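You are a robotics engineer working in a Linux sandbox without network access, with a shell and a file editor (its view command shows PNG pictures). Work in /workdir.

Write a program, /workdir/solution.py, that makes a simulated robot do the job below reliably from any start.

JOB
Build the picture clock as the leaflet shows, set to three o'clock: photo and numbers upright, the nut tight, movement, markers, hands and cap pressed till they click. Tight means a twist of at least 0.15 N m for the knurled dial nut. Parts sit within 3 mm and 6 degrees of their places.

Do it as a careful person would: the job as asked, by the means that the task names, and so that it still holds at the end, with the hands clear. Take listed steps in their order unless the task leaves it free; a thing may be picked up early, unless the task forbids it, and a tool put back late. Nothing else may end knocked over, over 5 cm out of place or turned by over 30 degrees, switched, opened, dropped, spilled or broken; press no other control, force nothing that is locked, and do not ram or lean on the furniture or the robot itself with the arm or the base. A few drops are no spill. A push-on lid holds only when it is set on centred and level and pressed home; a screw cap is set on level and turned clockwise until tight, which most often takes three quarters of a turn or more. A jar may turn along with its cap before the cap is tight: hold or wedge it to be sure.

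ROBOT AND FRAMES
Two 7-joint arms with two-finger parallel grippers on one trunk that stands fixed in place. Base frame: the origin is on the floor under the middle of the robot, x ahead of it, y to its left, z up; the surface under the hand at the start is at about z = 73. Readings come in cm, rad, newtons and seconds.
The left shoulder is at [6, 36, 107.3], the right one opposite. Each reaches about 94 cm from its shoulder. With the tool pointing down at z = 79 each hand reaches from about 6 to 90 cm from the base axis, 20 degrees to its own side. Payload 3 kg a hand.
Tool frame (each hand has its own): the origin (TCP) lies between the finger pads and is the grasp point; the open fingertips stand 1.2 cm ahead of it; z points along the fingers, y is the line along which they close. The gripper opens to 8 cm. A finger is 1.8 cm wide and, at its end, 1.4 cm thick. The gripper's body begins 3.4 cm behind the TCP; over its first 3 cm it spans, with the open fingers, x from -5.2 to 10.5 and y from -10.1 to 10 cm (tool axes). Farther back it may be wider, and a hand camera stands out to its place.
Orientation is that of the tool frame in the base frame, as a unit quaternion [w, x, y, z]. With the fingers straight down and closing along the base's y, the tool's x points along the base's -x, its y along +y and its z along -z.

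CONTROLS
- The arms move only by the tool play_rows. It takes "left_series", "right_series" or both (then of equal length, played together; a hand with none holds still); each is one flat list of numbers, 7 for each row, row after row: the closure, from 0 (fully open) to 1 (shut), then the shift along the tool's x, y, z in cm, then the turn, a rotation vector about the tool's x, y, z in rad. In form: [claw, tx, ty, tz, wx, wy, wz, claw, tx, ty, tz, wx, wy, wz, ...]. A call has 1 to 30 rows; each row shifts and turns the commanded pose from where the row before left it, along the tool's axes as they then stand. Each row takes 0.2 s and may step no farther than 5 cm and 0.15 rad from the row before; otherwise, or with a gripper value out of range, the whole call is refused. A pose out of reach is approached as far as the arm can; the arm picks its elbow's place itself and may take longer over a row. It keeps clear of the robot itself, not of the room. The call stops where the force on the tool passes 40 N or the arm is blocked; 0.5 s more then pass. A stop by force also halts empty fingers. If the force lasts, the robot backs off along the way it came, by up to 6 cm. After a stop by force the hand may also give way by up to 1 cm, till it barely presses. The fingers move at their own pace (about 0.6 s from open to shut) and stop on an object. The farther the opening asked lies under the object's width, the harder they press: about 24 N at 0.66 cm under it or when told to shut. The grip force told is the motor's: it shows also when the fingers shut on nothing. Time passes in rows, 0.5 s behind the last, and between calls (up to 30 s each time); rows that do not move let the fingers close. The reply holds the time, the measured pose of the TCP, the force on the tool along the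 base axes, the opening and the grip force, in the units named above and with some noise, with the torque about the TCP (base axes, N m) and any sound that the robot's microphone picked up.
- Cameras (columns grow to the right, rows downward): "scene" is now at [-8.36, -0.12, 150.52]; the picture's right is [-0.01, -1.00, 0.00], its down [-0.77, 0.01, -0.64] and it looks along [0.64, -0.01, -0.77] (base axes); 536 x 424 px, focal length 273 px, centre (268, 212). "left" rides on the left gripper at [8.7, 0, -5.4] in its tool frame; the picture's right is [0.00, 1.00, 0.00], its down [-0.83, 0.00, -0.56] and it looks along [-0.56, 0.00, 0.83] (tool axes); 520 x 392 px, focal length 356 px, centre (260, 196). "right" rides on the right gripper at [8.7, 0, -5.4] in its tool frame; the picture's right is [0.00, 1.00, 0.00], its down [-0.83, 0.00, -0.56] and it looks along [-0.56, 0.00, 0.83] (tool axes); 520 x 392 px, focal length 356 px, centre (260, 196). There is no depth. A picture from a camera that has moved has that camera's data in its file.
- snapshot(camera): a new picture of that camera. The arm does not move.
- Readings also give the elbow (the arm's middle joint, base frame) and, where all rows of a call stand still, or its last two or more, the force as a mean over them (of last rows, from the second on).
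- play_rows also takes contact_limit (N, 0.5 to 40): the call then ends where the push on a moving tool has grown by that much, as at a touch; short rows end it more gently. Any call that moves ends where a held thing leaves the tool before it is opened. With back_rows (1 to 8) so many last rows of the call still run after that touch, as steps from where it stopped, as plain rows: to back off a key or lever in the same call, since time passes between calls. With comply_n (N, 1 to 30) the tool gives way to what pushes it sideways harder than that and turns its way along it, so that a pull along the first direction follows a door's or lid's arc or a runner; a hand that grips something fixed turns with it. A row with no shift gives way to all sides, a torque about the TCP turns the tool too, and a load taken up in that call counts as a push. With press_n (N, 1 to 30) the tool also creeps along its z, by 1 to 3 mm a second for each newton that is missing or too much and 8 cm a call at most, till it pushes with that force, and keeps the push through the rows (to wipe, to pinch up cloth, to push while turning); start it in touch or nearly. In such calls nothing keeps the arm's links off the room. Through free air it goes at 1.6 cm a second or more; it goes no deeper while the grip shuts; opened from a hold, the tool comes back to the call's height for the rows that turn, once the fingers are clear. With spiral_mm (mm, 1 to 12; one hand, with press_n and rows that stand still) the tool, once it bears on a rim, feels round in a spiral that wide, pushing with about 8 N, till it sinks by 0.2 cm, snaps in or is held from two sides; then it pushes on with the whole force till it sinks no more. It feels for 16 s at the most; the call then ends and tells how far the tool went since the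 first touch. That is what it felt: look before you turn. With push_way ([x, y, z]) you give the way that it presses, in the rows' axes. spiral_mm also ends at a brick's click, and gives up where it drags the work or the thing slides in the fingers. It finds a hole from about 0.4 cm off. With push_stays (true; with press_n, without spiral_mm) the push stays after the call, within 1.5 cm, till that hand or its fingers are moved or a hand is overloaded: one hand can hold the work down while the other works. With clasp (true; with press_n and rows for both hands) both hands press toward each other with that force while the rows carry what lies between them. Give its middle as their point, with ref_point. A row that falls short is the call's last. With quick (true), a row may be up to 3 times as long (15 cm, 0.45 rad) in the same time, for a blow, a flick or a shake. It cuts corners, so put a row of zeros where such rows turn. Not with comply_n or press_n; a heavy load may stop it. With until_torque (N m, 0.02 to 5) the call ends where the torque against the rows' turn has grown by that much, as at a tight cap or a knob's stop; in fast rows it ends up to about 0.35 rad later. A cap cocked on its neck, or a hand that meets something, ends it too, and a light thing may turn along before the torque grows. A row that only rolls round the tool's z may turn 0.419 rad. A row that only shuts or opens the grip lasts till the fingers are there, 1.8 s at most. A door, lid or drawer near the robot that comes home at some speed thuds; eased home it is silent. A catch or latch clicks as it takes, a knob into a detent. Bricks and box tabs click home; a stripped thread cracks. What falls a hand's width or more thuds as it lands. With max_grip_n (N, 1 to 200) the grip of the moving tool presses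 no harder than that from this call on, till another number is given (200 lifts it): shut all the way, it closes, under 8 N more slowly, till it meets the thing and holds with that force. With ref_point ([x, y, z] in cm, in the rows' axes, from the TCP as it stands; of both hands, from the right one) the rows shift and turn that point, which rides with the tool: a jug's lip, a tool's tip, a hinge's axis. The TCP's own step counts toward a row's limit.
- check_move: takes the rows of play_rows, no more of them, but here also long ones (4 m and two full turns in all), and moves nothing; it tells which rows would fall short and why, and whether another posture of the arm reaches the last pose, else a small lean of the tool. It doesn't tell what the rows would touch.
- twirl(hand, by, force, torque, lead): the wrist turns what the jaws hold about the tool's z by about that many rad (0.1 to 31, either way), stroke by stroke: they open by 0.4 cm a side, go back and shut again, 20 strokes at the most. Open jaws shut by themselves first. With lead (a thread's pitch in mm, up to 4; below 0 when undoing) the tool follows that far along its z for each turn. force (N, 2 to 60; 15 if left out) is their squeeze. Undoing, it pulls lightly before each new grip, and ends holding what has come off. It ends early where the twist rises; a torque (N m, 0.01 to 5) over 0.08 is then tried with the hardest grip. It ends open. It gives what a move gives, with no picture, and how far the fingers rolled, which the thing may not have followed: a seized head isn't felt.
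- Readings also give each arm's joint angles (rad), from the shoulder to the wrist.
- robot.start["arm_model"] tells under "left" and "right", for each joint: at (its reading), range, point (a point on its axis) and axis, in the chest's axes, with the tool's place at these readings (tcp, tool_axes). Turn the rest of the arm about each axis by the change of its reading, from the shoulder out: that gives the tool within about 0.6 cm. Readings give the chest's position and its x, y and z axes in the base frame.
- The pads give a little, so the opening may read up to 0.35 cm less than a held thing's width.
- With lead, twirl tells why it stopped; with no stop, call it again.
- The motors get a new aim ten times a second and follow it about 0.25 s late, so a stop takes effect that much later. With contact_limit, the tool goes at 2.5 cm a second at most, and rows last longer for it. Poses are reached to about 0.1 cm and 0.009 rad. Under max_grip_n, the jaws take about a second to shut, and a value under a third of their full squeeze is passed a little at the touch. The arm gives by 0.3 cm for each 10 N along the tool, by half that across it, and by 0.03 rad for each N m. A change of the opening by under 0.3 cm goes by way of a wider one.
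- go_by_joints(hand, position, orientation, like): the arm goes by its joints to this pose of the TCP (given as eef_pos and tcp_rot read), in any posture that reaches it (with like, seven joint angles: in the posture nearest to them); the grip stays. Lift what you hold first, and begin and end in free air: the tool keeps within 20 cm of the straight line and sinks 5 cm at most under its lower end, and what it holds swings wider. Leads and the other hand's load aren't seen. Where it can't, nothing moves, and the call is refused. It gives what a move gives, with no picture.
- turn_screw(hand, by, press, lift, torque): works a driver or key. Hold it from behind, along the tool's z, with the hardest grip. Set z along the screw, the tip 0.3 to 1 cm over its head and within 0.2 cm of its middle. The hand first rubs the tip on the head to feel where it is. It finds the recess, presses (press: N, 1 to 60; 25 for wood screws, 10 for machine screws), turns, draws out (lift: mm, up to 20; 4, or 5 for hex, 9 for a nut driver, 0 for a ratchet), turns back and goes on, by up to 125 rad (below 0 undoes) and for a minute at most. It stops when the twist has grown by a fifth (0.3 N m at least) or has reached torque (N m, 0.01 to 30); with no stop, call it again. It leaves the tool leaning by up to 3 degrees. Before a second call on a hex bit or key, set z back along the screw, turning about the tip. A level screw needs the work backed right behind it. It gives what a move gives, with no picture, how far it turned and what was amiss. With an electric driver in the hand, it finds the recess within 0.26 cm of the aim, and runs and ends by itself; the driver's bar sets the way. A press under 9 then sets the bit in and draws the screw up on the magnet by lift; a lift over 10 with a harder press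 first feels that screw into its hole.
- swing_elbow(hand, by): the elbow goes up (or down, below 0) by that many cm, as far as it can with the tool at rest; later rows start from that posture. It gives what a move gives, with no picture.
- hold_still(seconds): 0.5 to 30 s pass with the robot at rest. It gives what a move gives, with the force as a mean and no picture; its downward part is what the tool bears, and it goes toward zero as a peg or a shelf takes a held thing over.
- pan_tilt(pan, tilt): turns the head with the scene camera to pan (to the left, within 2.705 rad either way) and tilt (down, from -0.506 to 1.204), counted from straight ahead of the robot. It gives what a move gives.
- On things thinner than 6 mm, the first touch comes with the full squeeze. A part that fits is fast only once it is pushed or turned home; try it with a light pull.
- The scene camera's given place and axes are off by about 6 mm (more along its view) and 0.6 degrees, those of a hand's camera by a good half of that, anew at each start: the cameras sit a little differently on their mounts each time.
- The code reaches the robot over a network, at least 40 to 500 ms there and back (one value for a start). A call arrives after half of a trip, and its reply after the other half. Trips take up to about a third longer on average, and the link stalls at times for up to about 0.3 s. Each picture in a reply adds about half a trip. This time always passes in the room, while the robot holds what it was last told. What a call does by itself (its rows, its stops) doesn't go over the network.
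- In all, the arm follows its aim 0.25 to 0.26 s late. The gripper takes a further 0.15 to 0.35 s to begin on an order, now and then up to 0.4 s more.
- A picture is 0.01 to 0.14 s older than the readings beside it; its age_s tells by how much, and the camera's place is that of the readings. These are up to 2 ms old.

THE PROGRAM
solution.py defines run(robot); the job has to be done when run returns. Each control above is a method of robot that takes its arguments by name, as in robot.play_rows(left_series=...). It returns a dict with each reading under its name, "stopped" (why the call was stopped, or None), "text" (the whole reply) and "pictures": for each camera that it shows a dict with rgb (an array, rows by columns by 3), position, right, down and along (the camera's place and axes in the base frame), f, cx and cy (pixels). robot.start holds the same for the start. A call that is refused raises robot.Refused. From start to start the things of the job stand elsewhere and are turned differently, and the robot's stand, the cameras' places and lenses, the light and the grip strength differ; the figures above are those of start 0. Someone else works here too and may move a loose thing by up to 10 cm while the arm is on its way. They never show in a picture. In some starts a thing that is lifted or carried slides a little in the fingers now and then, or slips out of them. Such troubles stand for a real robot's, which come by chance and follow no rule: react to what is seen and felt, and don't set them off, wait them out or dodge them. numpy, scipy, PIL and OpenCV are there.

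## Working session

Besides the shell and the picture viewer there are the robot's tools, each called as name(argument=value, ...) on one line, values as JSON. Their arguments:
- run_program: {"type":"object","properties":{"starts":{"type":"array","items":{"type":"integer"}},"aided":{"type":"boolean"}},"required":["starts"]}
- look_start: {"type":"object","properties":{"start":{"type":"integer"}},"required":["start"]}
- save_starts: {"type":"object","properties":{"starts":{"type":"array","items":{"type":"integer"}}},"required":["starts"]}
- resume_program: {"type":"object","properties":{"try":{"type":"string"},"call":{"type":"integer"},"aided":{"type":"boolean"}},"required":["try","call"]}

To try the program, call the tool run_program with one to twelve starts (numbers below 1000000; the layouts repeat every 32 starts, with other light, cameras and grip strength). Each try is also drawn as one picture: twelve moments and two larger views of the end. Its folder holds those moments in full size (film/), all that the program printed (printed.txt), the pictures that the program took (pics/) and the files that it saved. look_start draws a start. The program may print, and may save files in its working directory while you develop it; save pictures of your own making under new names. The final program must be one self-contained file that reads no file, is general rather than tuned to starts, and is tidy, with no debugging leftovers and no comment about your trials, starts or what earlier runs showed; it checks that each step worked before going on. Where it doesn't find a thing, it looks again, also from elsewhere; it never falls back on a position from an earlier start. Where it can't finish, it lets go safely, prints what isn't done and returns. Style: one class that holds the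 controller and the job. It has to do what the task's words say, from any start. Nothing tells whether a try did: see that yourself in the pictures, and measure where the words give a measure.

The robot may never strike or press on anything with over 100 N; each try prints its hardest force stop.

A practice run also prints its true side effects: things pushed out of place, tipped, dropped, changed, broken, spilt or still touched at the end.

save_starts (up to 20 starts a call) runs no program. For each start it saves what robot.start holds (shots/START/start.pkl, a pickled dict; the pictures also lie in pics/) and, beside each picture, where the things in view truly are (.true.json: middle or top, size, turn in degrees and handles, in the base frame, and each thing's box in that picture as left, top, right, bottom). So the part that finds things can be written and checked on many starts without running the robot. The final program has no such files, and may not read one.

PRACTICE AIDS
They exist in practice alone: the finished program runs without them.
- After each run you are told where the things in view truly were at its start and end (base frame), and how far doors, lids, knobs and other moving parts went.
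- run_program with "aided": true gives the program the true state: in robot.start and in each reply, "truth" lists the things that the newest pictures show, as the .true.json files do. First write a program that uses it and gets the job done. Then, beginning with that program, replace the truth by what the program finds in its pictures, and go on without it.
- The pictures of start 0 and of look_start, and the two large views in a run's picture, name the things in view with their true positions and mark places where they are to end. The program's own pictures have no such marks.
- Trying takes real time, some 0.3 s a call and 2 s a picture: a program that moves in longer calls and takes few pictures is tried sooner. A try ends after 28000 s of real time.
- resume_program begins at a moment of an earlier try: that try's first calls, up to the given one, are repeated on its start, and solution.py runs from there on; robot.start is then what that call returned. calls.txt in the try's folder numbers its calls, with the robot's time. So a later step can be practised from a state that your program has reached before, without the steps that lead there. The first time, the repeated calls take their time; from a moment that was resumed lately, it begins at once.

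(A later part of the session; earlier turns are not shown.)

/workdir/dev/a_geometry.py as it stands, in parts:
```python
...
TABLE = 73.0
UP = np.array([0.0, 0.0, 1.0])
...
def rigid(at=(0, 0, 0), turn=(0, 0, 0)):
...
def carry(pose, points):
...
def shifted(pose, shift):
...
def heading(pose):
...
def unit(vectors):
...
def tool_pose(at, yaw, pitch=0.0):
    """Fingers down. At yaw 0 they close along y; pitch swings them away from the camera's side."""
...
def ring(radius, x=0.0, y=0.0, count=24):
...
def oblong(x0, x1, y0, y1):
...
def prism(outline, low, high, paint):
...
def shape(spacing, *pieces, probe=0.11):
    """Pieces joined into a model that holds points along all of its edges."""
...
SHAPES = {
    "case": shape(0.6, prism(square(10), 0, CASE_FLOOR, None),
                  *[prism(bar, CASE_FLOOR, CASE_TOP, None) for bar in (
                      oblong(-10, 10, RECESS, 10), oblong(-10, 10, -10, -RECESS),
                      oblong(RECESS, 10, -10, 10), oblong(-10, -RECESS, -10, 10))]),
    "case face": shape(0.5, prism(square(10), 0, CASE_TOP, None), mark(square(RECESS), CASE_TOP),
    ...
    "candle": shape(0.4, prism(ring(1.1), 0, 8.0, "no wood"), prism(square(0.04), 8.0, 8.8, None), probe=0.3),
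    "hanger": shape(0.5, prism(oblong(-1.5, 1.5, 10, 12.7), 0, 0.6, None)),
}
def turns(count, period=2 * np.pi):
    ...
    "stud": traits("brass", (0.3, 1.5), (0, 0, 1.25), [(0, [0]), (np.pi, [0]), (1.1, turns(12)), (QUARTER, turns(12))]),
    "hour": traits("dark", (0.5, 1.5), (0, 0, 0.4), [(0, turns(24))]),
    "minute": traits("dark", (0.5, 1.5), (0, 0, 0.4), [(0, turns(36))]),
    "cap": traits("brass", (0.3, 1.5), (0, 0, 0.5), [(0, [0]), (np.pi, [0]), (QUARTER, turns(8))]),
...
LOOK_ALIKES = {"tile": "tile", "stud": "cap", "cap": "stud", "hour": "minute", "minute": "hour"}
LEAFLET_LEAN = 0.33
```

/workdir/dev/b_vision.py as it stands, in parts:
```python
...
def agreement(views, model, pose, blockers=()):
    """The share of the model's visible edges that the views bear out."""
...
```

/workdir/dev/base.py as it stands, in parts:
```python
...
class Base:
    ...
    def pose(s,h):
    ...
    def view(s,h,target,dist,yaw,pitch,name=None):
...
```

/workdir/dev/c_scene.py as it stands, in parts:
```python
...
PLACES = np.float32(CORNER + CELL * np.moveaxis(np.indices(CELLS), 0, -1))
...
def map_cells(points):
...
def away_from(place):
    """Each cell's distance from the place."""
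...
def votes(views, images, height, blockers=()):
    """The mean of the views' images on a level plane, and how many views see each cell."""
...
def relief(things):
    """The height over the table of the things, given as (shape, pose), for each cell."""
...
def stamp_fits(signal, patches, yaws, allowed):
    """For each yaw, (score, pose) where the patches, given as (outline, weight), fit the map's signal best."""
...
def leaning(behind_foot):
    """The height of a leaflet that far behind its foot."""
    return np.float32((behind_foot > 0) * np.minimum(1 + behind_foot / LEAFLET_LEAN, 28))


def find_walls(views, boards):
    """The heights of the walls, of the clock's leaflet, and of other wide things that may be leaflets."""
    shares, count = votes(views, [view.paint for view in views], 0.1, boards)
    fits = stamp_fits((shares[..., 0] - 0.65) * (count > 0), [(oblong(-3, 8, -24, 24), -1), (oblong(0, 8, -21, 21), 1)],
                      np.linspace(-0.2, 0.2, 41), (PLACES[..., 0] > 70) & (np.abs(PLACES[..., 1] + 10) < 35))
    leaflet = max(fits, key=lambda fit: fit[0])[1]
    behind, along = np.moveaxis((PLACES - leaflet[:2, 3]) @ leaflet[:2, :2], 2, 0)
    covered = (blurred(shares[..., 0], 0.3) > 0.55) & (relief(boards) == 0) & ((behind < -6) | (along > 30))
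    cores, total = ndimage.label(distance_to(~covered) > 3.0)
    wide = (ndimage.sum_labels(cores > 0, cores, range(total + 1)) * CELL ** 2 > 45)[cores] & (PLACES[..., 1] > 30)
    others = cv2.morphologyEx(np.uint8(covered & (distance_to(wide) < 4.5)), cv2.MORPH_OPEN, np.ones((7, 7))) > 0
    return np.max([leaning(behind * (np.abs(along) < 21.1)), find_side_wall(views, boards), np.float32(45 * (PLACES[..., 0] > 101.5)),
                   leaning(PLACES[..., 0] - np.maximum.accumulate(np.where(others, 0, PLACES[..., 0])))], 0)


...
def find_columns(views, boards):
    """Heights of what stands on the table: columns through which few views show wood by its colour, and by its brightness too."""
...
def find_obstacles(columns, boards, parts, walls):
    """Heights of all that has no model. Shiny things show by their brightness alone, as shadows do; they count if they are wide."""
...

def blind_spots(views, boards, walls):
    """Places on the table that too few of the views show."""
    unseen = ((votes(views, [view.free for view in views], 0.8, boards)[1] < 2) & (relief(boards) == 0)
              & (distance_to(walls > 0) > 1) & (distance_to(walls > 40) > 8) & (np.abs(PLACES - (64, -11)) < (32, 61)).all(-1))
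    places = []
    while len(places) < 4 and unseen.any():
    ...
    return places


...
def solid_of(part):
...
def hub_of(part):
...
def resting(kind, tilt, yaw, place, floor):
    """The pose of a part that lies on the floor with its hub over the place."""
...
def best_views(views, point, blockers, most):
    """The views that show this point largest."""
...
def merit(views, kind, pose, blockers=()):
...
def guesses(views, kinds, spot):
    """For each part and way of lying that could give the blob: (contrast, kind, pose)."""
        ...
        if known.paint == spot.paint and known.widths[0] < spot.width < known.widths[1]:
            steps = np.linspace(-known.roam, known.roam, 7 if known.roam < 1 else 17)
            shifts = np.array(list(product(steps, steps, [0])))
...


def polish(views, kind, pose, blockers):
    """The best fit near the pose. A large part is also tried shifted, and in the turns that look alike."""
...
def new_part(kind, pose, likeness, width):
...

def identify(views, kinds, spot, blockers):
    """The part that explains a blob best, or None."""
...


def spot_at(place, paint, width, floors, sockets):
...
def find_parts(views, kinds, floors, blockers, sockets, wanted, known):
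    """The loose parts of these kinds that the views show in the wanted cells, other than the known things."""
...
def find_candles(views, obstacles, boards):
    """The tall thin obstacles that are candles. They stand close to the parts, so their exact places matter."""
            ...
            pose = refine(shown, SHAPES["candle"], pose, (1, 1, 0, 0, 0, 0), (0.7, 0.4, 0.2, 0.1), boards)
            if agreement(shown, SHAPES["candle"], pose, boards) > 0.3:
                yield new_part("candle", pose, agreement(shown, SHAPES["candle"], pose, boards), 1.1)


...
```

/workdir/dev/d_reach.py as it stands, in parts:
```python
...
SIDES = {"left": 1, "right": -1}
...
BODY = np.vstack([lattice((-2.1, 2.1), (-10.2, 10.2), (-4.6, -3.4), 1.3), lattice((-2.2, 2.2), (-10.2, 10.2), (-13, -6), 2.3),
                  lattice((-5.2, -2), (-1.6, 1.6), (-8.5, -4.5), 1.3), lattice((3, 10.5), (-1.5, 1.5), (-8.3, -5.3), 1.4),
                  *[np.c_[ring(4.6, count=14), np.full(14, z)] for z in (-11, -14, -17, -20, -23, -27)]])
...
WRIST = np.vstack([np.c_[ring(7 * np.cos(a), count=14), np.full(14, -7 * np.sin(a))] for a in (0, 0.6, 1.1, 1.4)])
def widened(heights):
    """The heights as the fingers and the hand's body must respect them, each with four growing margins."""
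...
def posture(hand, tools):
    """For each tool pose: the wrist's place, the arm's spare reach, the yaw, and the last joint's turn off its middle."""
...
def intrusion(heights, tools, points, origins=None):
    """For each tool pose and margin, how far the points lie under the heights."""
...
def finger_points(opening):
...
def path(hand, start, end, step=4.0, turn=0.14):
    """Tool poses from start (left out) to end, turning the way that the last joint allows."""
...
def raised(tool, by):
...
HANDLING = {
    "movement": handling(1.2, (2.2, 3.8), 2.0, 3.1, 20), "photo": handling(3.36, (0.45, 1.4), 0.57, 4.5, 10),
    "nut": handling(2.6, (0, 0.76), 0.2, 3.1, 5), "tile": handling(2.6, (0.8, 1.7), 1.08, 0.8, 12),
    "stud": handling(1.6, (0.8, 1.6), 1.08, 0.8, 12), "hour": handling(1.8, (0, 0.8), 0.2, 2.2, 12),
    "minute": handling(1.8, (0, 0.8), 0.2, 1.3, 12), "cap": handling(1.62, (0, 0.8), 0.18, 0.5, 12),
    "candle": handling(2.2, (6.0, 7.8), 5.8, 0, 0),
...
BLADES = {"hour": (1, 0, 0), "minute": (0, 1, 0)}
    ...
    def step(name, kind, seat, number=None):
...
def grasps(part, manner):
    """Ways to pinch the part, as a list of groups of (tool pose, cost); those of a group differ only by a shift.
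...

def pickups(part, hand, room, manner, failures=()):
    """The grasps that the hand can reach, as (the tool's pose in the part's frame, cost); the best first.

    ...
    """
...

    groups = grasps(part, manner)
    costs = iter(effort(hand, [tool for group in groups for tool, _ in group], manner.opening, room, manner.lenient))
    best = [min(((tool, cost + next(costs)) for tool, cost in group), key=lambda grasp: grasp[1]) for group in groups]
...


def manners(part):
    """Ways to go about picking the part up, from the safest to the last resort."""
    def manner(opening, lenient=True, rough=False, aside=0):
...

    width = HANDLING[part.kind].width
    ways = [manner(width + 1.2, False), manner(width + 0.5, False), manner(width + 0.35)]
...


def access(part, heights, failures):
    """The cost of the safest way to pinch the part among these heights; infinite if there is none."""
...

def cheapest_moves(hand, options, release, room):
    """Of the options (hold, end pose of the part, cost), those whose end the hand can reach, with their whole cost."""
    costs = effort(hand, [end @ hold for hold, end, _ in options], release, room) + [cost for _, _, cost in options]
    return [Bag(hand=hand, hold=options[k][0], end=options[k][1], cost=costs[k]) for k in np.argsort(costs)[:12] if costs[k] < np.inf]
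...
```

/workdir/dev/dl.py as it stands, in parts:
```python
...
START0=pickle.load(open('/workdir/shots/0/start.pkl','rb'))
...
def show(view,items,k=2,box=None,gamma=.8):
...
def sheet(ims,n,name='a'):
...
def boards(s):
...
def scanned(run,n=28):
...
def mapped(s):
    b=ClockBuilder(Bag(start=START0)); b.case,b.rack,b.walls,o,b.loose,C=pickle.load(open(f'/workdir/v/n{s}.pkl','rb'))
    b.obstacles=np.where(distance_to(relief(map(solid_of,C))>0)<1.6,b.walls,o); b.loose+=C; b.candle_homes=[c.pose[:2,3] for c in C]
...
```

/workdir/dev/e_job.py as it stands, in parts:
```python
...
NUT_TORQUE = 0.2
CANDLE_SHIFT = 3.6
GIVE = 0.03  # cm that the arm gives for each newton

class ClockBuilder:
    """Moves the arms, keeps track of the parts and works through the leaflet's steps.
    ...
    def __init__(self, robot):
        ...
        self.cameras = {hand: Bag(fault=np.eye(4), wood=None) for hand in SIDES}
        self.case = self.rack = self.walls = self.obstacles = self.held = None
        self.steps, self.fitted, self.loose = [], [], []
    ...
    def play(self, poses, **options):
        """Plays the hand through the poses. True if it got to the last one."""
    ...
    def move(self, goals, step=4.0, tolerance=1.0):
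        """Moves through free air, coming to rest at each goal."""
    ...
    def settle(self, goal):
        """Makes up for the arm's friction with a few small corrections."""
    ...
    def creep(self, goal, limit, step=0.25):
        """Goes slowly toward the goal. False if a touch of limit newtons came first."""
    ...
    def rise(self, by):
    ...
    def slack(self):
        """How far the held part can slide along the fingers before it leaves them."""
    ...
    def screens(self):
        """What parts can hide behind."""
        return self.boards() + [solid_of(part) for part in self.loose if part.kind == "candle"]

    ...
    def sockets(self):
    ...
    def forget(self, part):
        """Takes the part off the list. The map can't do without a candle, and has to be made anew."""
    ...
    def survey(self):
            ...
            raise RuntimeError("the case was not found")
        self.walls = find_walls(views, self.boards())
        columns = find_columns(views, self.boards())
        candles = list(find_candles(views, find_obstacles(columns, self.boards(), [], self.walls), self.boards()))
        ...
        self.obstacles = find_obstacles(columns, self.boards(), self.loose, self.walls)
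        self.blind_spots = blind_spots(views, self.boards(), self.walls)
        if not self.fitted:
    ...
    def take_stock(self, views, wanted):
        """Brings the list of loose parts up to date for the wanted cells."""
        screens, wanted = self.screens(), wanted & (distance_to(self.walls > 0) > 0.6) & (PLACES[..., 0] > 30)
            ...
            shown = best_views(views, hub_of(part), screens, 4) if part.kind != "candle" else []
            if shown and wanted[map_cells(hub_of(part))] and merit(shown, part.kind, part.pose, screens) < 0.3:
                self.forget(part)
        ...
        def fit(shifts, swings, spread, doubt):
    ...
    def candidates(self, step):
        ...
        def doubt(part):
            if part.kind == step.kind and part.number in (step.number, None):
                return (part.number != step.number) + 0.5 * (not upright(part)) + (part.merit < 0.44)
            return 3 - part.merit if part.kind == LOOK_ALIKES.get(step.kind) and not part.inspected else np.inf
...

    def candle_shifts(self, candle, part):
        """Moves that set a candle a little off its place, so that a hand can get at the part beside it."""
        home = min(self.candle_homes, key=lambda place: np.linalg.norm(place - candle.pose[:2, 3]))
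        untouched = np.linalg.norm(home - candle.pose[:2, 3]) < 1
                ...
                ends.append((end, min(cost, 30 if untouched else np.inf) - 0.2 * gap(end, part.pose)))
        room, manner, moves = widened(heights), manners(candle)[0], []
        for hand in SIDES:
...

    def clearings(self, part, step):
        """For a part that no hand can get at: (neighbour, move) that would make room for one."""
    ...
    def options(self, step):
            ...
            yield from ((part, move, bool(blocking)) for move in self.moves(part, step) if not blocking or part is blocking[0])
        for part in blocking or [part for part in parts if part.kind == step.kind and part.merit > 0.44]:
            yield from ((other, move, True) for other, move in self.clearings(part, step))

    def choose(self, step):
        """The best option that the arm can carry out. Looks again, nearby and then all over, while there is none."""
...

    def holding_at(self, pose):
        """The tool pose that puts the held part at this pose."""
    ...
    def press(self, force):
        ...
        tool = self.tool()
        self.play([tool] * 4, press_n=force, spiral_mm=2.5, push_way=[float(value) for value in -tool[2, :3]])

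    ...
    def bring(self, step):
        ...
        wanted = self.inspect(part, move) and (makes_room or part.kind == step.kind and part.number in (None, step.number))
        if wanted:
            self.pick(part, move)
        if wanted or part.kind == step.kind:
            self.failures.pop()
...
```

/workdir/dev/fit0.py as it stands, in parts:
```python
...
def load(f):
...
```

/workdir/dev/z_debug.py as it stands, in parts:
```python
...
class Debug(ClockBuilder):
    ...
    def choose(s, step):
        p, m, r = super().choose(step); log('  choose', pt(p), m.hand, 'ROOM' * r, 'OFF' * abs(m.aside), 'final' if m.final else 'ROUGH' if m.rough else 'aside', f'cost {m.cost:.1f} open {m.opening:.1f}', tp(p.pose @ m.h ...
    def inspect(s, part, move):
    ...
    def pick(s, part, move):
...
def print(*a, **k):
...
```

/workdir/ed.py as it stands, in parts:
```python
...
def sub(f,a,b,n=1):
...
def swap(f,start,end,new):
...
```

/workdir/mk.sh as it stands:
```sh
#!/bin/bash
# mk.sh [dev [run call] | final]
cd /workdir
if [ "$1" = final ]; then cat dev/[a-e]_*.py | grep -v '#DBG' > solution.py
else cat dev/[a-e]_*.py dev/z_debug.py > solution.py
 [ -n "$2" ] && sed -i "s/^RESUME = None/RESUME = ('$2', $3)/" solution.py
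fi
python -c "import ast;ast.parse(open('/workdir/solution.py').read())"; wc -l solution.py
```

```bash
cd /workdir; python - <<'E'
from ed import *
# leaflet as a screen
sub('a','''    "hanger": shape(''','''    "leaflet": shape(5.0, prism(oblong(0, 0.3, -21, 21), 0, 29.7, None)),
    "hanger": shape(''')
sub('a','''LEAFLET_LEAN = 0.33
''','''LEAFLET_LEAN = 0.32
''')
sub('c','''np.minimum(1 + behind_foot / LEAFLET_LEAN, 28))''','''np.minimum(1 + behind_foot / np.tan(LEAFLET_LEAN), 28))''')
swap('c','def find_walls(views, boards):','    covered = ','''def find_leaflet(views, boards):
    """The pose of the clock's leaflet, which leans back behind the case."""
    shares, count = votes(views, [view.paint for view in views], 0.1, boards)
    fits = stamp_fits((shares[..., 0] - 0.65) * (count > 0), [(oblong(-3, 8, -24, 24), -1), (oblong(0, 8, -21, 21), 1)],
                      np.linspace(-0.2, 0.2, 41), (PLACES[..., 0] > 70) & (np.abs(PLACES[..., 1] + 10) < 35))
    return max(fits, key=lambda fit: fit[0])[1] @ rigid(turn=(0, LEAFLET_LEAN, 0))


def find_walls(views, boards, leaflet):
    """The heights of the walls, of the clock's leaflet, and of other wide things that may be leaflets."""
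    shares = votes(views, [view.paint for view in views], 0.1, boards)[0]
    behind, along = np.moveaxis((PLACES - leaflet[:2, 3]) @ unit(leaflet[:2, :2].T).T, 2, 0)
''')
sub('c','''def blind_spots(views, boards, walls):''','''def blind_spots(views, screens, walls):''')
sub('c','''0.8, boards)[1] < 2) & (relief(boards) == 0)''','''0.8, screens)[1] < 2) & (relief(screens) == 0)''')
sub('e','self.case = self.rack = self.walls = ','self.case = self.rack = self.leaflet = self.walls = ')
sub('e','''        return self.boards() + [solid_of(part) for part in self.loose if part.kind == "candle"]''','''        return self.boards() + [(SHAPES["leaflet"], self.leaflet)] + [solid_of(part) for part in self.loose if part.kind == "candle"]''')
sub('e','''        self.walls = find_walls(views, self.boards())
''','''        self.leaflet = find_leaflet(views, self.boards())
        self.walls = find_walls(views, self.boards(), self.leaflet)
''')
sub('e','blind_spots(views, self.boards(), self.walls)','blind_spots(views, self.screens(), self.walls)')
# drag
sub('d','''def pickups(part, hand, room, manner, failures=()):''','''def touches(part):
    """Ways to set the tip of one open finger on the part's top or on its blade, grouped like grasps."""
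    points = [np.r_[hub_of(part)[:2], carry(part.pose, SHAPES[part.kind].corners)[:, 2].max()]]
    if part.kind in BLADES:
        points.append(carry(part.pose, 3.0 * np.array(BLADES[part.kind]) + 0.15 * UP))
    groups = []
    for point, yaw, pitch, side in product(points, turns(48), (-0.2, -0.5, -0.65, -0.8), (1, -1)):
        tool = tool_pose(point, yaw, pitch) @ rigid(turn=(0.05 * side, 0, 0)) @ rigid((0.9, -4.7 * side, -1.2))
        groups.append([(tool, abs(pitch))])
    return groups


def pickups(part, hand, room, manner, failures=()):''')
sub('d','''    groups = grasps(part, manner)
''','''    groups = touches(part) if manner.drags else grasps(part, manner)
''')
swap('d','def manners(part):','    width = HANDLING','''def manner_of(opening, lenient=True, rough=False, aside=0, drags=False):
    """A way to go about a part: the fingers' opening, whether the hand may come very near other things, and the kind of hold."""
    return Bag(opening=opening, lenient=lenient, rough=rough, aside=aside, drags=drags)


def manners(part):
    """Ways to go about picking the part up, from the safest to the last resort."""
''')
s=open('dev/d_reach.py').read()
a=s.index('def manners(part):'); b=s.index('def access(')
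s=s[:a]+s[a:b].replace('manner(','manner_of(')+s[b:]
open('dev/d_reach.py','w').write(s)
swap('e','    def candle_shifts(self, candle, part):','        home = min(','''    def shifts(self, part, manner, ends):
        """Moves that take the part to one of the ends, given as (pose, cost); the best first."""
        room, moves = widened(self.heights(part)), []
        for hand in SIDES:
            options = [(hold, end, cost + more) for hold, cost in pickups(part, hand, room, manner, self.failures) for end, more in ends]
            moves += [Bag(final=False, **vars(move), **vars(manner)) for move in cheapest_moves(hand, options, manner.opening, room)]
        return sorted(moves, key=lambda move: move.cost)

    def drags(self, part):
        """Moves that draw the part along the table with one finger, to where a hand can pinch it."""
        heights, ends = self.heights(part), []
        for x, y in ring(DRAG, count=12):
            way = [shifted(part.pose, (share * x, share * y, 0)) for share in (0.25, 0.5, 0.75, 1)]
            if not heights[relief([(SHAPES[part.kind], pose) for pose in way]) > 0].any():
                ends.append((way[-1], access(Bag(kind=part.kind, pose=way[-1]), heights, [])))
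        return self.shifts(part, manner_of(8, drags=True), ends)

    def candle_shifts(self, candle, part):
        """Moves that set a candle a little off its place, so that a hand can get at the part beside it."""
''')
swap('e','        room, manner, moves = widened(heights), manners(candle)[0], []','    def clearings(','''        return self.shifts(candle, manners(candle)[0], ends)

''')
sub('e','''            yield from ((other, move, True) for other, move in self.clearings(part, step))
''','''            yield from ((other, move, True) for other, move in self.clearings(part, step))
            yield from ((part, move, True) for move in self.drags(part))
''')
sub('e','''CANDLE_SHIFT = 3.6
''','''CANDLE_SHIFT, DRAG = 3.6, 8.0
''')
sub('e','''    def holding_at(self, pose):''','''    def drag(self, part, move):
        """Sets one finger on the part and draws it along the table."""
        goal, way = part.pose @ move.hold, (move.end - part.pose)[:3, 3]
        self.settle(raised(goal, 1.0))
        self.forget(part)
        self.leads.append(hub_of(part) + way / 2)
        if not self.creep(raised(goal, -0.4), 2, 0.15):
            tool = self.tool()
            self.play([tool] * 4 + path(self.hand, tool, shifted(tool, way), 0.4), press_n=4, push_way=(-tool[2, :3]).tolist())
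        self.rise(4)

    def holding_at(self, pose):''')
sub('e','push_way=[float(value) for value in -tool[2, :3]])','push_way=(-tool[2, :3]).tolist())')
sub('e','''        if wanted:
            self.pick(part, move)
''','''        if wanted and move.drags:
            return self.drag(part, move)
        if wanted:
            self.pick(part, move)
''')
s=open('dev/z_debug.py').read()
s=s.replace("'ROOM' * r,","'ROOM' * r, 'DRAG' * m.drags,")
open('dev/z_debug.py','w').write(s)
E
cat dev/q39.py; cat > dev/q44.py <<'E'
exec(open('/workdir/dev/dl.py').read())
np.set_printoptions(legacy='1.25')
run='028_start46'
st=pickle.load(open(f'runs/{run}/st/'+sorted(os.listdir(f'runs/{run}/st'),key=lambda f:int(f[:-4]))[-1],'rb'))
b=ClockBuilder(Bag(start=START0)); vars(b).update(st); b.walls,b.obstacles=map(np.float32,pickle.load(open(f'runs/{run}/maps71.pkl','rb')))
p=new_part('hour',resting('hour',0,np.radians(-120),np.array([93.7,-36.]),TABLE),.8,1); b.loose=[q for q in b.loose if q.merit>.5]+[p]
tp=lambda p: f'[{p[0,3]:.2f} {p[1,3]:.2f} {p[2,3]:.2f} y{np.degrees(np.arctan2(-p[0,1],p[1,1])):.0f} p{np.degrees(np.arcsin(p[2,0])):.0f}]'
for k in range(2):
    t=time.time()
    print([(round(c,1),tp(p.pose@h)) for h,c in pickups(p,'right',widened(b.heights(p)),manner_of(8,drags=True))])
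    for m in b.drags(p)[:5]: print(round(m.cost,1),m.hand,tp(p.pose@m.hold),tp(m.end@m.hold),posture('right',(p.pose@m.hold)[None]).slack)
    print(time.time()-t); b.loose=[q for q in b.loose if q.kind!='minute']
E
timeout 500 python dev/q44.py
```

```text
exec(open('/workdir/dev/dl.py').read())
np.set_printoptions(legacy='1.25',precision=2)
for run in sys.argv[1:]:
    s=int(run.split('start')[1])
    if run.startswith('016'):
        V,T,cams,case,rack=boards(s); b=ClockBuilder(Bag(start=START0)); b.case,b.rack,b.cameras=case,rack,cams; b.steps=leaflet_steps(case)
    else:
        V,b=scanned(run); f=open(f'/workdir/runs/{run}/truth.pkl','rb'); T={}
        while True:
            try: n,ts=pickle.load(f)
            except EOFError: break
            if n>44: break
            for t in ts: T[(t['name'],tuple(t['centre']))]=t
        T=list(T.values())
    b.walls=find_walls(V,b.boards()); b.take_stock(V,relief(b.boards()[:1])==0); b.obstacles=find_obstacles(V,b.boards(),b.loose,b.walls)
    C=list(find_candles(V,b.obstacles,b.boards()))
    for p in b.loose: p.views=0
    print(run,s%32,'candles',[(c.pose[:2,3],round(c.merit,2)) for c in C]); judge(b.loose,T); sys.stdout.flush()
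    pickle.dump((b.case,b.rack,b.walls,b.obstacles,b.loose,C),open(f'/workdir/v/n{s}.pkl','wb'))
[]
12.52615213394165
[]
12.439237594604492
```

```bash
cd /workdir; cat >> dev/q44.py <<'E'
E
python - <<'E'
s=open('/workdir/dev/q44.py').read()
s=s[:s.index('for k in range(2)')]+'''
for rep in range(2):
  room=widened(b.heights(p)); T=np.array([g[0][0] for g in touches(p)]); arm=posture('right',T)
  d=intrusion(room.body,T,BODY); w=intrusion(room.body,T,WRIST,arm.wrist); f=intrusion(room.fingers,T,finger_points(8))
  for k in range(len(T)):
    if arm.slack[k]>-.6 and d[k,0]<1 and arm.twist[k]<3.0: print(k>383,tp(T[k]),round(arm.slack[k],1),round(arm.twist[k],2),d[k],w[k,:1],f[k,:1], BODY[(room.body[...,0][map_cells(carry(T[k],BODY))]-carry(T[k],BODY)[:,2]).argmax()])
  b.loose=[q for q in b.loose if q.kind!='minute']; print()
'''
open('/workdir/dev/q45.py','w').write(s)
E
timeout 500 python dev/q45.py
```

```text
True [93.60 -43.03 74.79 y-160 p46] 0.4 2.87 [-0.94  17.742 19.735 23.489] [-4.046] [-0.046] [-5.2 -1.6 -4.5]

True [93.60 -43.03 74.79 y-160 p46] 0.4 2.87 [-0.94  17.742 19.735 23.489] [-4.046] [-0.046] [-5.2 -1.6 -4.5]
```

```bash
cd /workdir; python - <<'E'
from ed import *
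sub('d','''        points.append(carry(part.pose, 3.0 * np.array(BLADES[part.kind]) + 0.15 * UP))
''','''        blade = np.array(BLADES[part.kind])
        points.append(carry(part.pose, ((SHAPES[part.kind].corners @ blade).max() - 0.8) * blade + 0.15 * UP))
''')
sub('d','0.05 * side','0.02 * side')
E
timeout 500 python dev/q45.py; timeout 500 python dev/q44.py
```

```text
True [92.31 -43.62 74.70 y-173 p46] 1.8 2.6 [-0.879 21.248 23.07  24.124] [-3.033] [-0.06] [-5.2 -1.6 -4.5]
True [93.15 -43.48 74.72 y-166 p37] 0.4 2.74 [-1.934 21.139 22.961 23.896] [-6.301] [-0.059] [-5.2 -1.6 -4.5]
True [92.92 -43.54 74.70 y-166 p46] 1.1 2.75 [-0.879 18.217 20.789 23.686] [-3.557] [-0.06] [-5.2 -1.6 -4.5]
True [93.73 -43.29 74.72 y-158 p37] -0.5 2.89 [-1.934 -1.784 20.68  33.479] [-6.752] [-0.059] [-5.2 -1.6 -4.5]
True [93.51 -43.38 74.70 y-158 p46] 0.3 2.91 [-0.879 -0.729 17.773 22.917] [-4.21] [-0.06] [-5.2 -1.6 -4.5]

True [92.31 -43.62 74.70 y-173 p46] 1.8 2.6 [-0.879 21.248 23.07  24.124] [-3.033] [-0.06] [-5.2 -1.6 -4.5]
True [93.15 -43.48 74.72 y-166 p37] 0.4 2.74 [-1.934 21.139 22.961 23.896] [-6.301] [-0.059] [-5.2 -1.6 -4.5]
True [92.92 -43.54 74.70 y-166 p46] 1.1 2.75 [-0.879 18.217 20.789 23.686] [-3.557] [-0.06] [-5.2 -1.6 -4.5]
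True [93.73 -43.29 74.72 y-158 p37] -0.5 2.89 [-1.934 -1.784 20.68  33.479] [-6.752] [-0.059] [-5.2 -1.6 -4.5]
True [93.51 -43.38 74.70 y-158 p46] 0.3 2.91 [-0.879 -0.729 17.773 22.917] [-4.21] [-0.06] [-5.2 -1.6 -4.5]

[(5.5, '[92.31 -43.62 74.70 y-173 p46]'), (6.9, '[92.92 -43.54 74.70 y-166 p46]'), (8.1, '[93.15 -43.48 74.72 y-166 p37]')]
11.221565961837769
[(5.5, '[92.31 -43.62 74.70 y-173 p46]'), (6.9, '[92.92 -43.54 74.70 y-166 p46]'), (8.1, '[93.15 -43.48 74.72 y-166 p37]')]
11.915804624557495
```

```bash
cd /workdir; python - <<'E'
from ed import *
sub('d','def cheapest_moves(hand, options, release, room):','def cheapest_moves(hand, options, release, room, lenient=False):')
sub('d','for hold, end, _ in options], release, room) +','for hold, end, _ in options], release, room, lenient) +')
sub('e','''            moves += [Bag(final=False, **vars(move), **vars(manner)) for move in cheapest_moves(hand, options, manner.opening, room)]
''','''            moves += [Bag(final=False, **vars(move), **vars(manner))
                      for move in cheapest_moves(hand, options, manner.opening, room, manner.lenient)]
''')
E
timeout 500 python dev/q44.py
```

```text
[(5.5, '[92.31 -43.62 74.70 y-173 p46]'), (6.9, '[92.92 -43.54 74.70 y-166 p46]'), (8.1, '[93.15 -43.48 74.72 y-166 p37]')]
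10.3 right [92.31 -43.62 74.70 y-173 p46] [86.65 -49.28 74.70 y-173 p46] [1.765]
16.8 right [92.31 -43.62 74.70 y-173 p46] [90.24 -51.35 74.70 y-173 p46] [1.765]
11.226928472518921
[(5.5, '[92.31 -43.62 74.70 y-173 p46]'), (6.9, '[92.92 -43.54 74.70 y-166 p46]'), (8.1, '[93.15 -43.48 74.72 y-166 p37]')]
9.6 right [92.31 -43.62 74.70 y-173 p46] [84.58 -45.69 74.70 y-173 p46] [1.765]
10.0 right [92.31 -43.62 74.70 y-173 p46] [86.65 -49.28 74.70 y-173 p46] [1.765]
13.3 right [93.15 -43.48 74.72 y-166 p37] [85.42 -45.55 74.72 y-166 p37] [0.376]
16.8 right [92.31 -43.62 74.70 y-173 p46] [90.24 -51.35 74.70 y-173 p46] [1.765]
12.387147903442383
```

```bash
cd /workdir; python - <<'E'
s=open('dev/q39.py').read()
a=s.index('    b.walls=find_walls'); b=s.index('    for p in b.loose: p.views')
s=s[:a]+'''    b.leaflet=find_leaflet(V,b.boards()); b.walls=find_walls(V,b.boards(),b.leaflet); columns=find_columns(V,b.boards())
    C=list(find_candles(V,find_obstacles(columns,b.boards(),[],b.walls),b.boards())); b.loose=list(C)
    b.take_stock(V,relief(b.boards()[:1])==0); b.obstacles=find_obstacles(columns,b.boards(),b.loose,b.walls)
    b.loose=[p for p in b.loose if p.kind!='candle']; print('  hands',[(p.kind,round(p.merit,2)) for p in b.loose if p.kind in BLADES],'blind',np.round(blind_spots(V,b.screens(),b.walls)).tolist())
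'''+s[b:]
s=s.replace("b.loose,C),open","b.loose,C,b.leaflet),open")
open('dev/q39.py','w').write(s)
s=open('dev/dl.py').read()
s=s.replace("b.case,b.rack,b.walls,o,b.loose,C=pickle.load(open(f'/workdir/v/n{s}.pkl','rb'))","b.case,b.rack,b.walls,o,b.loose,C,b.leaflet=(pickle.load(open(f'/workdir/v/n{s}.pkl','rb'))+(np.eye(4),))[:7]")
open('dev/dl.py','w').write(s)
E
ls runs | grep -c start; ls runs | grep "start49\|start41"; (timeout 550 python dev/q39.py 028_start46 028_start54 028_start43 028_start61 > v/o1.txt 2>&1 &  timeout 550 python dev/q39.py 028_start104 028_start94 016_start49 016_start41 > v/o2.txt 2>&1; wait); cat v/o1.txt v/o2.txt | cut -c1-260
```

```text
78
016_start41
016_start49
  hands [('minute', 0.44), ('minute', 0.57)] blind [[34.0, -59.0], [74.0, -12.0], [32.0, 41.0], [32.0, 10.0]]
028_start46 14 candles [(array([61.  , 29.54]), 0.68), (array([70.01, 29.55]), 0.64)]
   BAD hour [92.8, -37.5, 73.4] 0 -> minute 0 1.02 -88 0.44 0 
   extra []
   good 17 [0.54 0.55 0.57 0.57] err 0.14
  hands [('hour', 0.52), ('minute', 0.72)] blind [[33.0, 39.0], [74.0, -6.0], [33.0, 20.0], [33.0, -4.0]]
028_start54 22 candles [(array([60.99, 39.43]), 0.65), (array([69.99, 39.43]), 0.57)]
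   extra []
   good 18 [0.52 0.65 0.65 0.66] err 0.1
  hands [('hour', 0.68), ('minute', 0.71), ('minute', 0.4)] blind [[34.0, -62.0], [90.0, -53.0], [74.0, -68.0], [91.0, -68.0]]
028_start43 11 candles [(array([66.01, 19.58]), 0.56), (array([75.04, 19.58]), 0.59)]
   extra [('minute', 0, 82, -39, 0.4)]
   good 18 [0.51 0.53 0.55 0.57] err 0.23
  hands [('minute', 0.75), ('hour', 0.72)] blind [[75.0, -9.0], [33.0, 41.0], [32.0, 18.0], [32.0, -2.0]]
028_start61 29 candles [(array([61.02, 39.49]), 0.66), (array([70.  , 39.49]), 0.58)]
   extra []
   good 18 [0.61 0.65 0.65 0.68] err 0.09
  hands [('hour', 0.69), ('minute', 0.7)] blind [[79.0, -4.0], [32.0, 39.0], [32.0, 18.0], [32.0, -9.0]]
028_start104 8 candles [(array([66.05, 39.5 ]), 0.58), (array([74.98, 39.47]), 0.53)]
   BAD cap [79.1, -17.3, 73.6] 0 -> stud 180 0.08 0 0.51 0 
   extra []
   good 17 [0.6  0.62 0.64 0.64] err 0.13
  hands [('hour', 0.68), ('minute', 0.68)] blind [[79.0, -9.0], [32.0, -5.0], [32.0, 44.0], [32.0, 20.0]]
028_start94 30 candles [(array([66.03, 34.49]), 0.6), (array([75. , 34.5]), 0.6)]
   extra []
   good 18 [0.53 0.53 0.55 0.58] err 0.12
  hands [('hour', 0.63), ('minute', 0.65)] blind [[35.0, -48.0], [75.0, -2.0], [33.0, -3.0], [33.0, 44.0]]
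016_start49 17 candles [(array([ 33.89, -29.57]), 0.35), (array([60.99, 39.42]), 0.67), (array([70.  , 39.43]), 0.57)]
   BAD cap [65.8, -24.2, 73.6] 0 -> stud 180 0.06 0 0.57 0 
   extra []
   good 17 [0.48 0.57 0.58 0.58] err 0.12
  hands [('hour', 0.66), ('minute', 0.69)] blind [[36.0, -48.0], [79.0, -14.0], [49.0, -55.0], [33.0, -15.0]]
016_start41 9 candles [(array([65.99, 29.5 ]), 0.58), (array([74.95, 29.5 ]), 0.47)]
   extra []
   good 18 [0.51 0.54 0.6  0.64] err 0.11
```

```bash
cd /workdir; python - <<'E'
from ed import *
sub('c','''            if agreement(shown, SHAPES["candle"], pose, boards) > 0.3:
                yield new_part("candle", pose, agreement(shown, SHAPES["candle"], pose, boards), 1.1)
''','''            likeness = agreement(shown, SHAPES["candle"], pose, boards)
            if likeness > 0.4:
                yield new_part("candle", pose, likeness, 1.1)
''')
E
cat > dev/q43.py <<'E'
exec(open('/workdir/dev/dl.py').read())
V,b=scanned('028_start46'); m=mapped(46); S=m.screens(); p=resting('hour',0,np.radians(-120),np.array([93.7,-36.]),TABLE)
print(m.leaflet[:3,3],np.degrees(heading(m.leaflet)))
vs=best_views(V,p[:3,3]+UP,S,6); print(len(vs))
q=[q for q in m.loose if q.kind=='minute' and q.merit<.5][0]; print(q.pose[:3,3],np.degrees(heading(q.pose)),q.width)
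p2=polish(vs,'hour',p,S); print(p2[:3,3],np.degrees(heading(p2)))
ims=[]
for v in vs:
    print(merit([v],'hour',p2,S),merit([v],'minute',q.pose,S))
    ims+=[show(v,[('hour',p2),(shape(.3,prism(oblong(0,.3,-21,21),0,29.7,None)),m.leaflet)],4,400,.5),show(v,[('minute',q.pose)],4,400,.5)]
print(merit(vs,'hour',p2,S))
for g in guesses(vs[:3],['hour','minute'],spot_at(q.pose[:3,3],'dark',q.width,relief(m.boards()),m.sockets())): print(g[0],g[1],g[2][:3,3],np.degrees(heading(g[2])))
sheet(ims,4)
E
timeout 500 python dev/q43.py
```

```text
[ 81.4 -12.4  73. ] 2.8647889756541156
2
[ 93.602 -36.07   73.   ] 152.08211082377017 1.076287865638733
[ 93.64 -36.07  73.  ] -120.82387667703651
0.5723753059855261 0.47543837998938604
0.5375693036233186 0.35831767536974257
0.5933828040155087
0.560115612557915 hour [ 93.769 -36.07   73.   ] -120.00000000000001
0.39970702738910174 minute [ 93.602 -36.07   73.   ] 149.99999999999997
```

View /workdir/v/a.png

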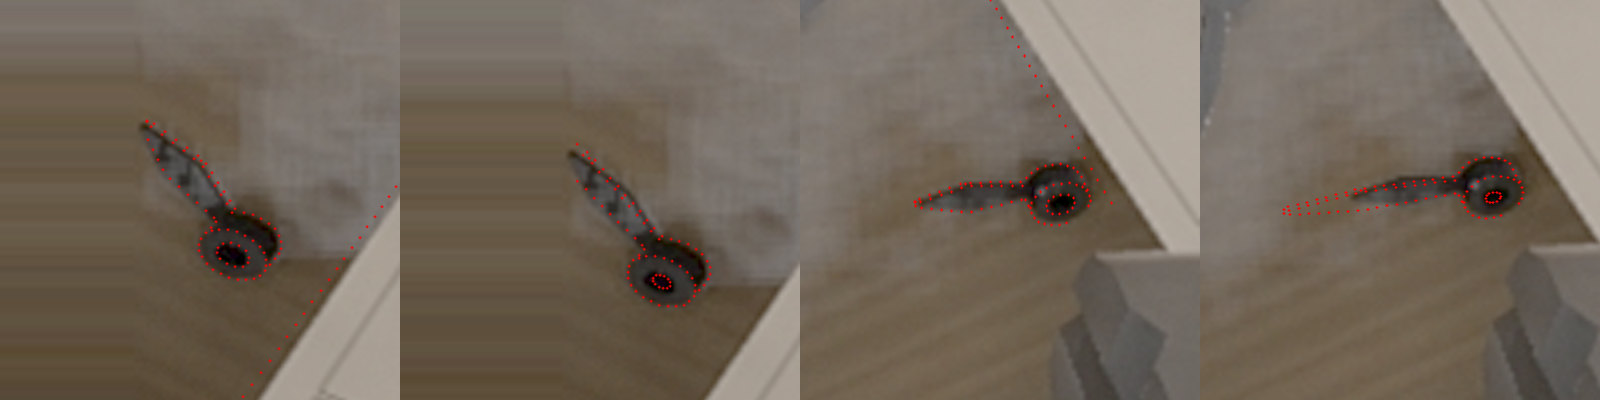

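```bash
cd /workdir; cat > dev/q43.py <<'E'
exec(open('/workdir/dev/dl.py').read())
V,b=scanned('028_start46'); m=mapped(46); S=m.screens()
_id=identify
def identify(views,kinds,spot,bl):
    print('spot',spot.place,spot.width); vs=best_views(views, np.r_[spot.place, spot.floor + 1.0], bl, 6); print(len(vs))
    for g in guesses(vs[:3],kinds,spot):
        p=polish(vs,g[1],g[2],bl); print('  ',round(g[0],2),g[1],g[2][:3,3],round(np.degrees(heading(g[2]))),p[:3,3],round(np.degrees(heading(p))),round(merit(vs,g[1],p,bl),2))
    return _id(views,kinds,spot,bl)
find_parts(V,['hour','minute'],relief(m.boards()),S,m.sockets(),away_from((93,-36))<4,[])
E
timeout 500 python dev/q43.py
```

```text
spot [ 91.8 -37.6] 1.1263699531555176
3
   0.22 hour [ 91.633 -37.767  73.   ] 30 [ 91.818 -37.673  73.   ] 28 0.3
   0.2 minute [ 91.967 -37.267  73.   ] 180 [ 91.864 -37.217  73.   ] 179 0.23
spot [ 92.8 -36. ] 1.076287865638733
2
   0.35 hour [ 93.133 -36.     73.   ] -105 [ 92.867 -36.015  73.   ] -105 0.35
   0.35 minute [ 93.3 -36.   73. ] 160 [ 93.602 -36.07   73.   ] 152 0.44
```

```bash
cd /workdir; python - <<'E'
from ed import *
sub('a','[(0, turns(24))]),','[(0, turns(24))], 0.9),')
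sub('a','[(0, turns(36))]),','[(0, turns(36))], 0.9),')
sub('c','7 if known.roam < 1 else 17)','min(17, 2 + int(10 * known.roam)))')
sub('e','''        """Brings the list of loose parts up to date for the wanted cells."""''','''        """Brings the list of loose parts up to date for the wanted cells. Doubtful parts are made out afresh."""''')
sub('e','''and merit(shown, part.kind, part.pose, screens) < 0.3:''','''and (doubtful(part) or merit(shown, part.kind, part.pose, screens) < 0.3):''')
sub('e','''        self.blind_spots = blind_spots(views, self.screens(), self.walls)''','''        self.blind_spots = [hub_of(part) for part in self.loose if doubtful(part)] + blind_spots(views, self.screens(), self.walls)''')
sub('e','(part.merit < 0.44)','doubtful(part)')
sub('e','part.kind == step.kind and part.merit > 0.44]','part.kind == step.kind and not doubtful(part)]')
sub('c','''def identify(views, kinds, spot, blockers):''','''def doubtful(part):
    return part.merit < 0.45


def identify(views, kinds, spot, blockers):''')
E
(timeout 550 python dev/q39.py 028_start46 028_start54 028_start43 028_start88 > v/o1.txt 2>&1 &  timeout 550 python dev/q39.py 028_start67 027_start70 016_start49 016_start41 > v/o2.txt 2>&1; wait); cat v/o1.txt v/o2.txt | cut -c1-160; ./mk.sh dev
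```

```text
  hands [('hour', 0.59), ('minute', 0.57)] blind [[34.0, -59.0], [74.0, -12.0], [32.0, 41.0], [32.0, 10.0]]
028_start46 14 candles [(array([61.  , 29.54]), 0.68), (array([70.01, 29.55]), 0.64)]
   extra []
   good 18 [0.54 0.55 0.57 0.57] err 0.14
  hands [('hour', 0.52), ('minute', 0.72)] blind [[33.0, 39.0], [74.0, -6.0], [33.0, 20.0], [33.0, -4.0]]
028_start54 22 candles [(array([60.99, 39.43]), 0.65), (array([69.99, 39.43]), 0.57)]
   extra []
   good 18 [0.52 0.65 0.65 0.66] err 0.1
  hands [('hour', 0.68), ('minute', 0.71)] blind [[34.0, -62.0], [90.0, -53.0], [74.0, -68.0], [91.0, -68.0]]
028_start43 11 candles [(array([66.01, 19.58]), 0.56), (array([75.04, 19.58]), 0.59)]
   extra []
   good 18 [0.51 0.53 0.55 0.57] err 0.23
  hands [('minute', 0.63), ('hour', 0.58)] blind [[76.0, -5.0], [33.0, 45.0], [33.0, 17.0], [32.0, -3.0]]
028_start88 24 candles [(array([61.05, 39.5 ]), 0.64), (array([70.01, 39.52]), 0.57)]
   extra []
   good 18 [0.55 0.58 0.6  0.63] err 0.1
  hands [('hour', 0.72), ('minute', 0.73)] blind [[74.0, -66.0], [91.0, -67.0], [34.0, -62.0], [80.0, -17.0]]
028_start67 3 candles [(array([66.02, 24.48]), 0.59), (array([75.02, 24.49]), 0.59)]
   BAD stud [76.0, 9.1, 73.8] 0 -> cap 90 0.22 0 0.53 0 
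   BAD cap [50.9, -58.6, 73.6] 0 -> stud 180 0.09 0 0.51 0 
   extra []
   good 16 [0.54 0.58 0.59 0.59] err 0.24
  hands [('hour', 0.6), ('minute', 0.73)] blind [[76.0, -14.0], [34.0, -59.0], [91.0, -64.0], [33.0, 44.0]]
027_start70 6 candles [(array([61.01, 29.51]), 0.56), (array([69.95, 29.52]), 0.52)]
   MISS tile [52.8, 0.2, 73.9] 48
   extra []
   good 17 [0.55 0.55 0.56 0.58] err 0.14
  hands [('hour', 0.63), ('minute', 0.65)] blind [[35.0, -48.0], [75.0, -2.0], [33.0, -3.0], [33.0, 44.0]]
016_start49 17 candles [(array([60.99, 39.42]), 0.67), (array([70.  , 39.43]), 0.57)]
   BAD cap [65.8, -24.2, 73.6] 0 -> stud 180 0.06 0 0.57 0 
   extra []
   good 17 [0.48 0.57 0.58 0.58] err 0.12
  hands [('hour', 0.66), ('minute', 0.69), ('minute', 0.36)] blind [[36.0, -48.0], [79.0, -14.0], [49.0, -55.0], [33.0, -15.0]]
016_start41 9 candles [(array([65.99, 29.5 ]), 0.58), (array([74.95, 29.5 ]), 0.47)]
   extra [('minute', 0, 86, 51, 0.36)]
   good 18 [0.51 0.54 0.6  0.64] err 0.11
1957 solution.py
```

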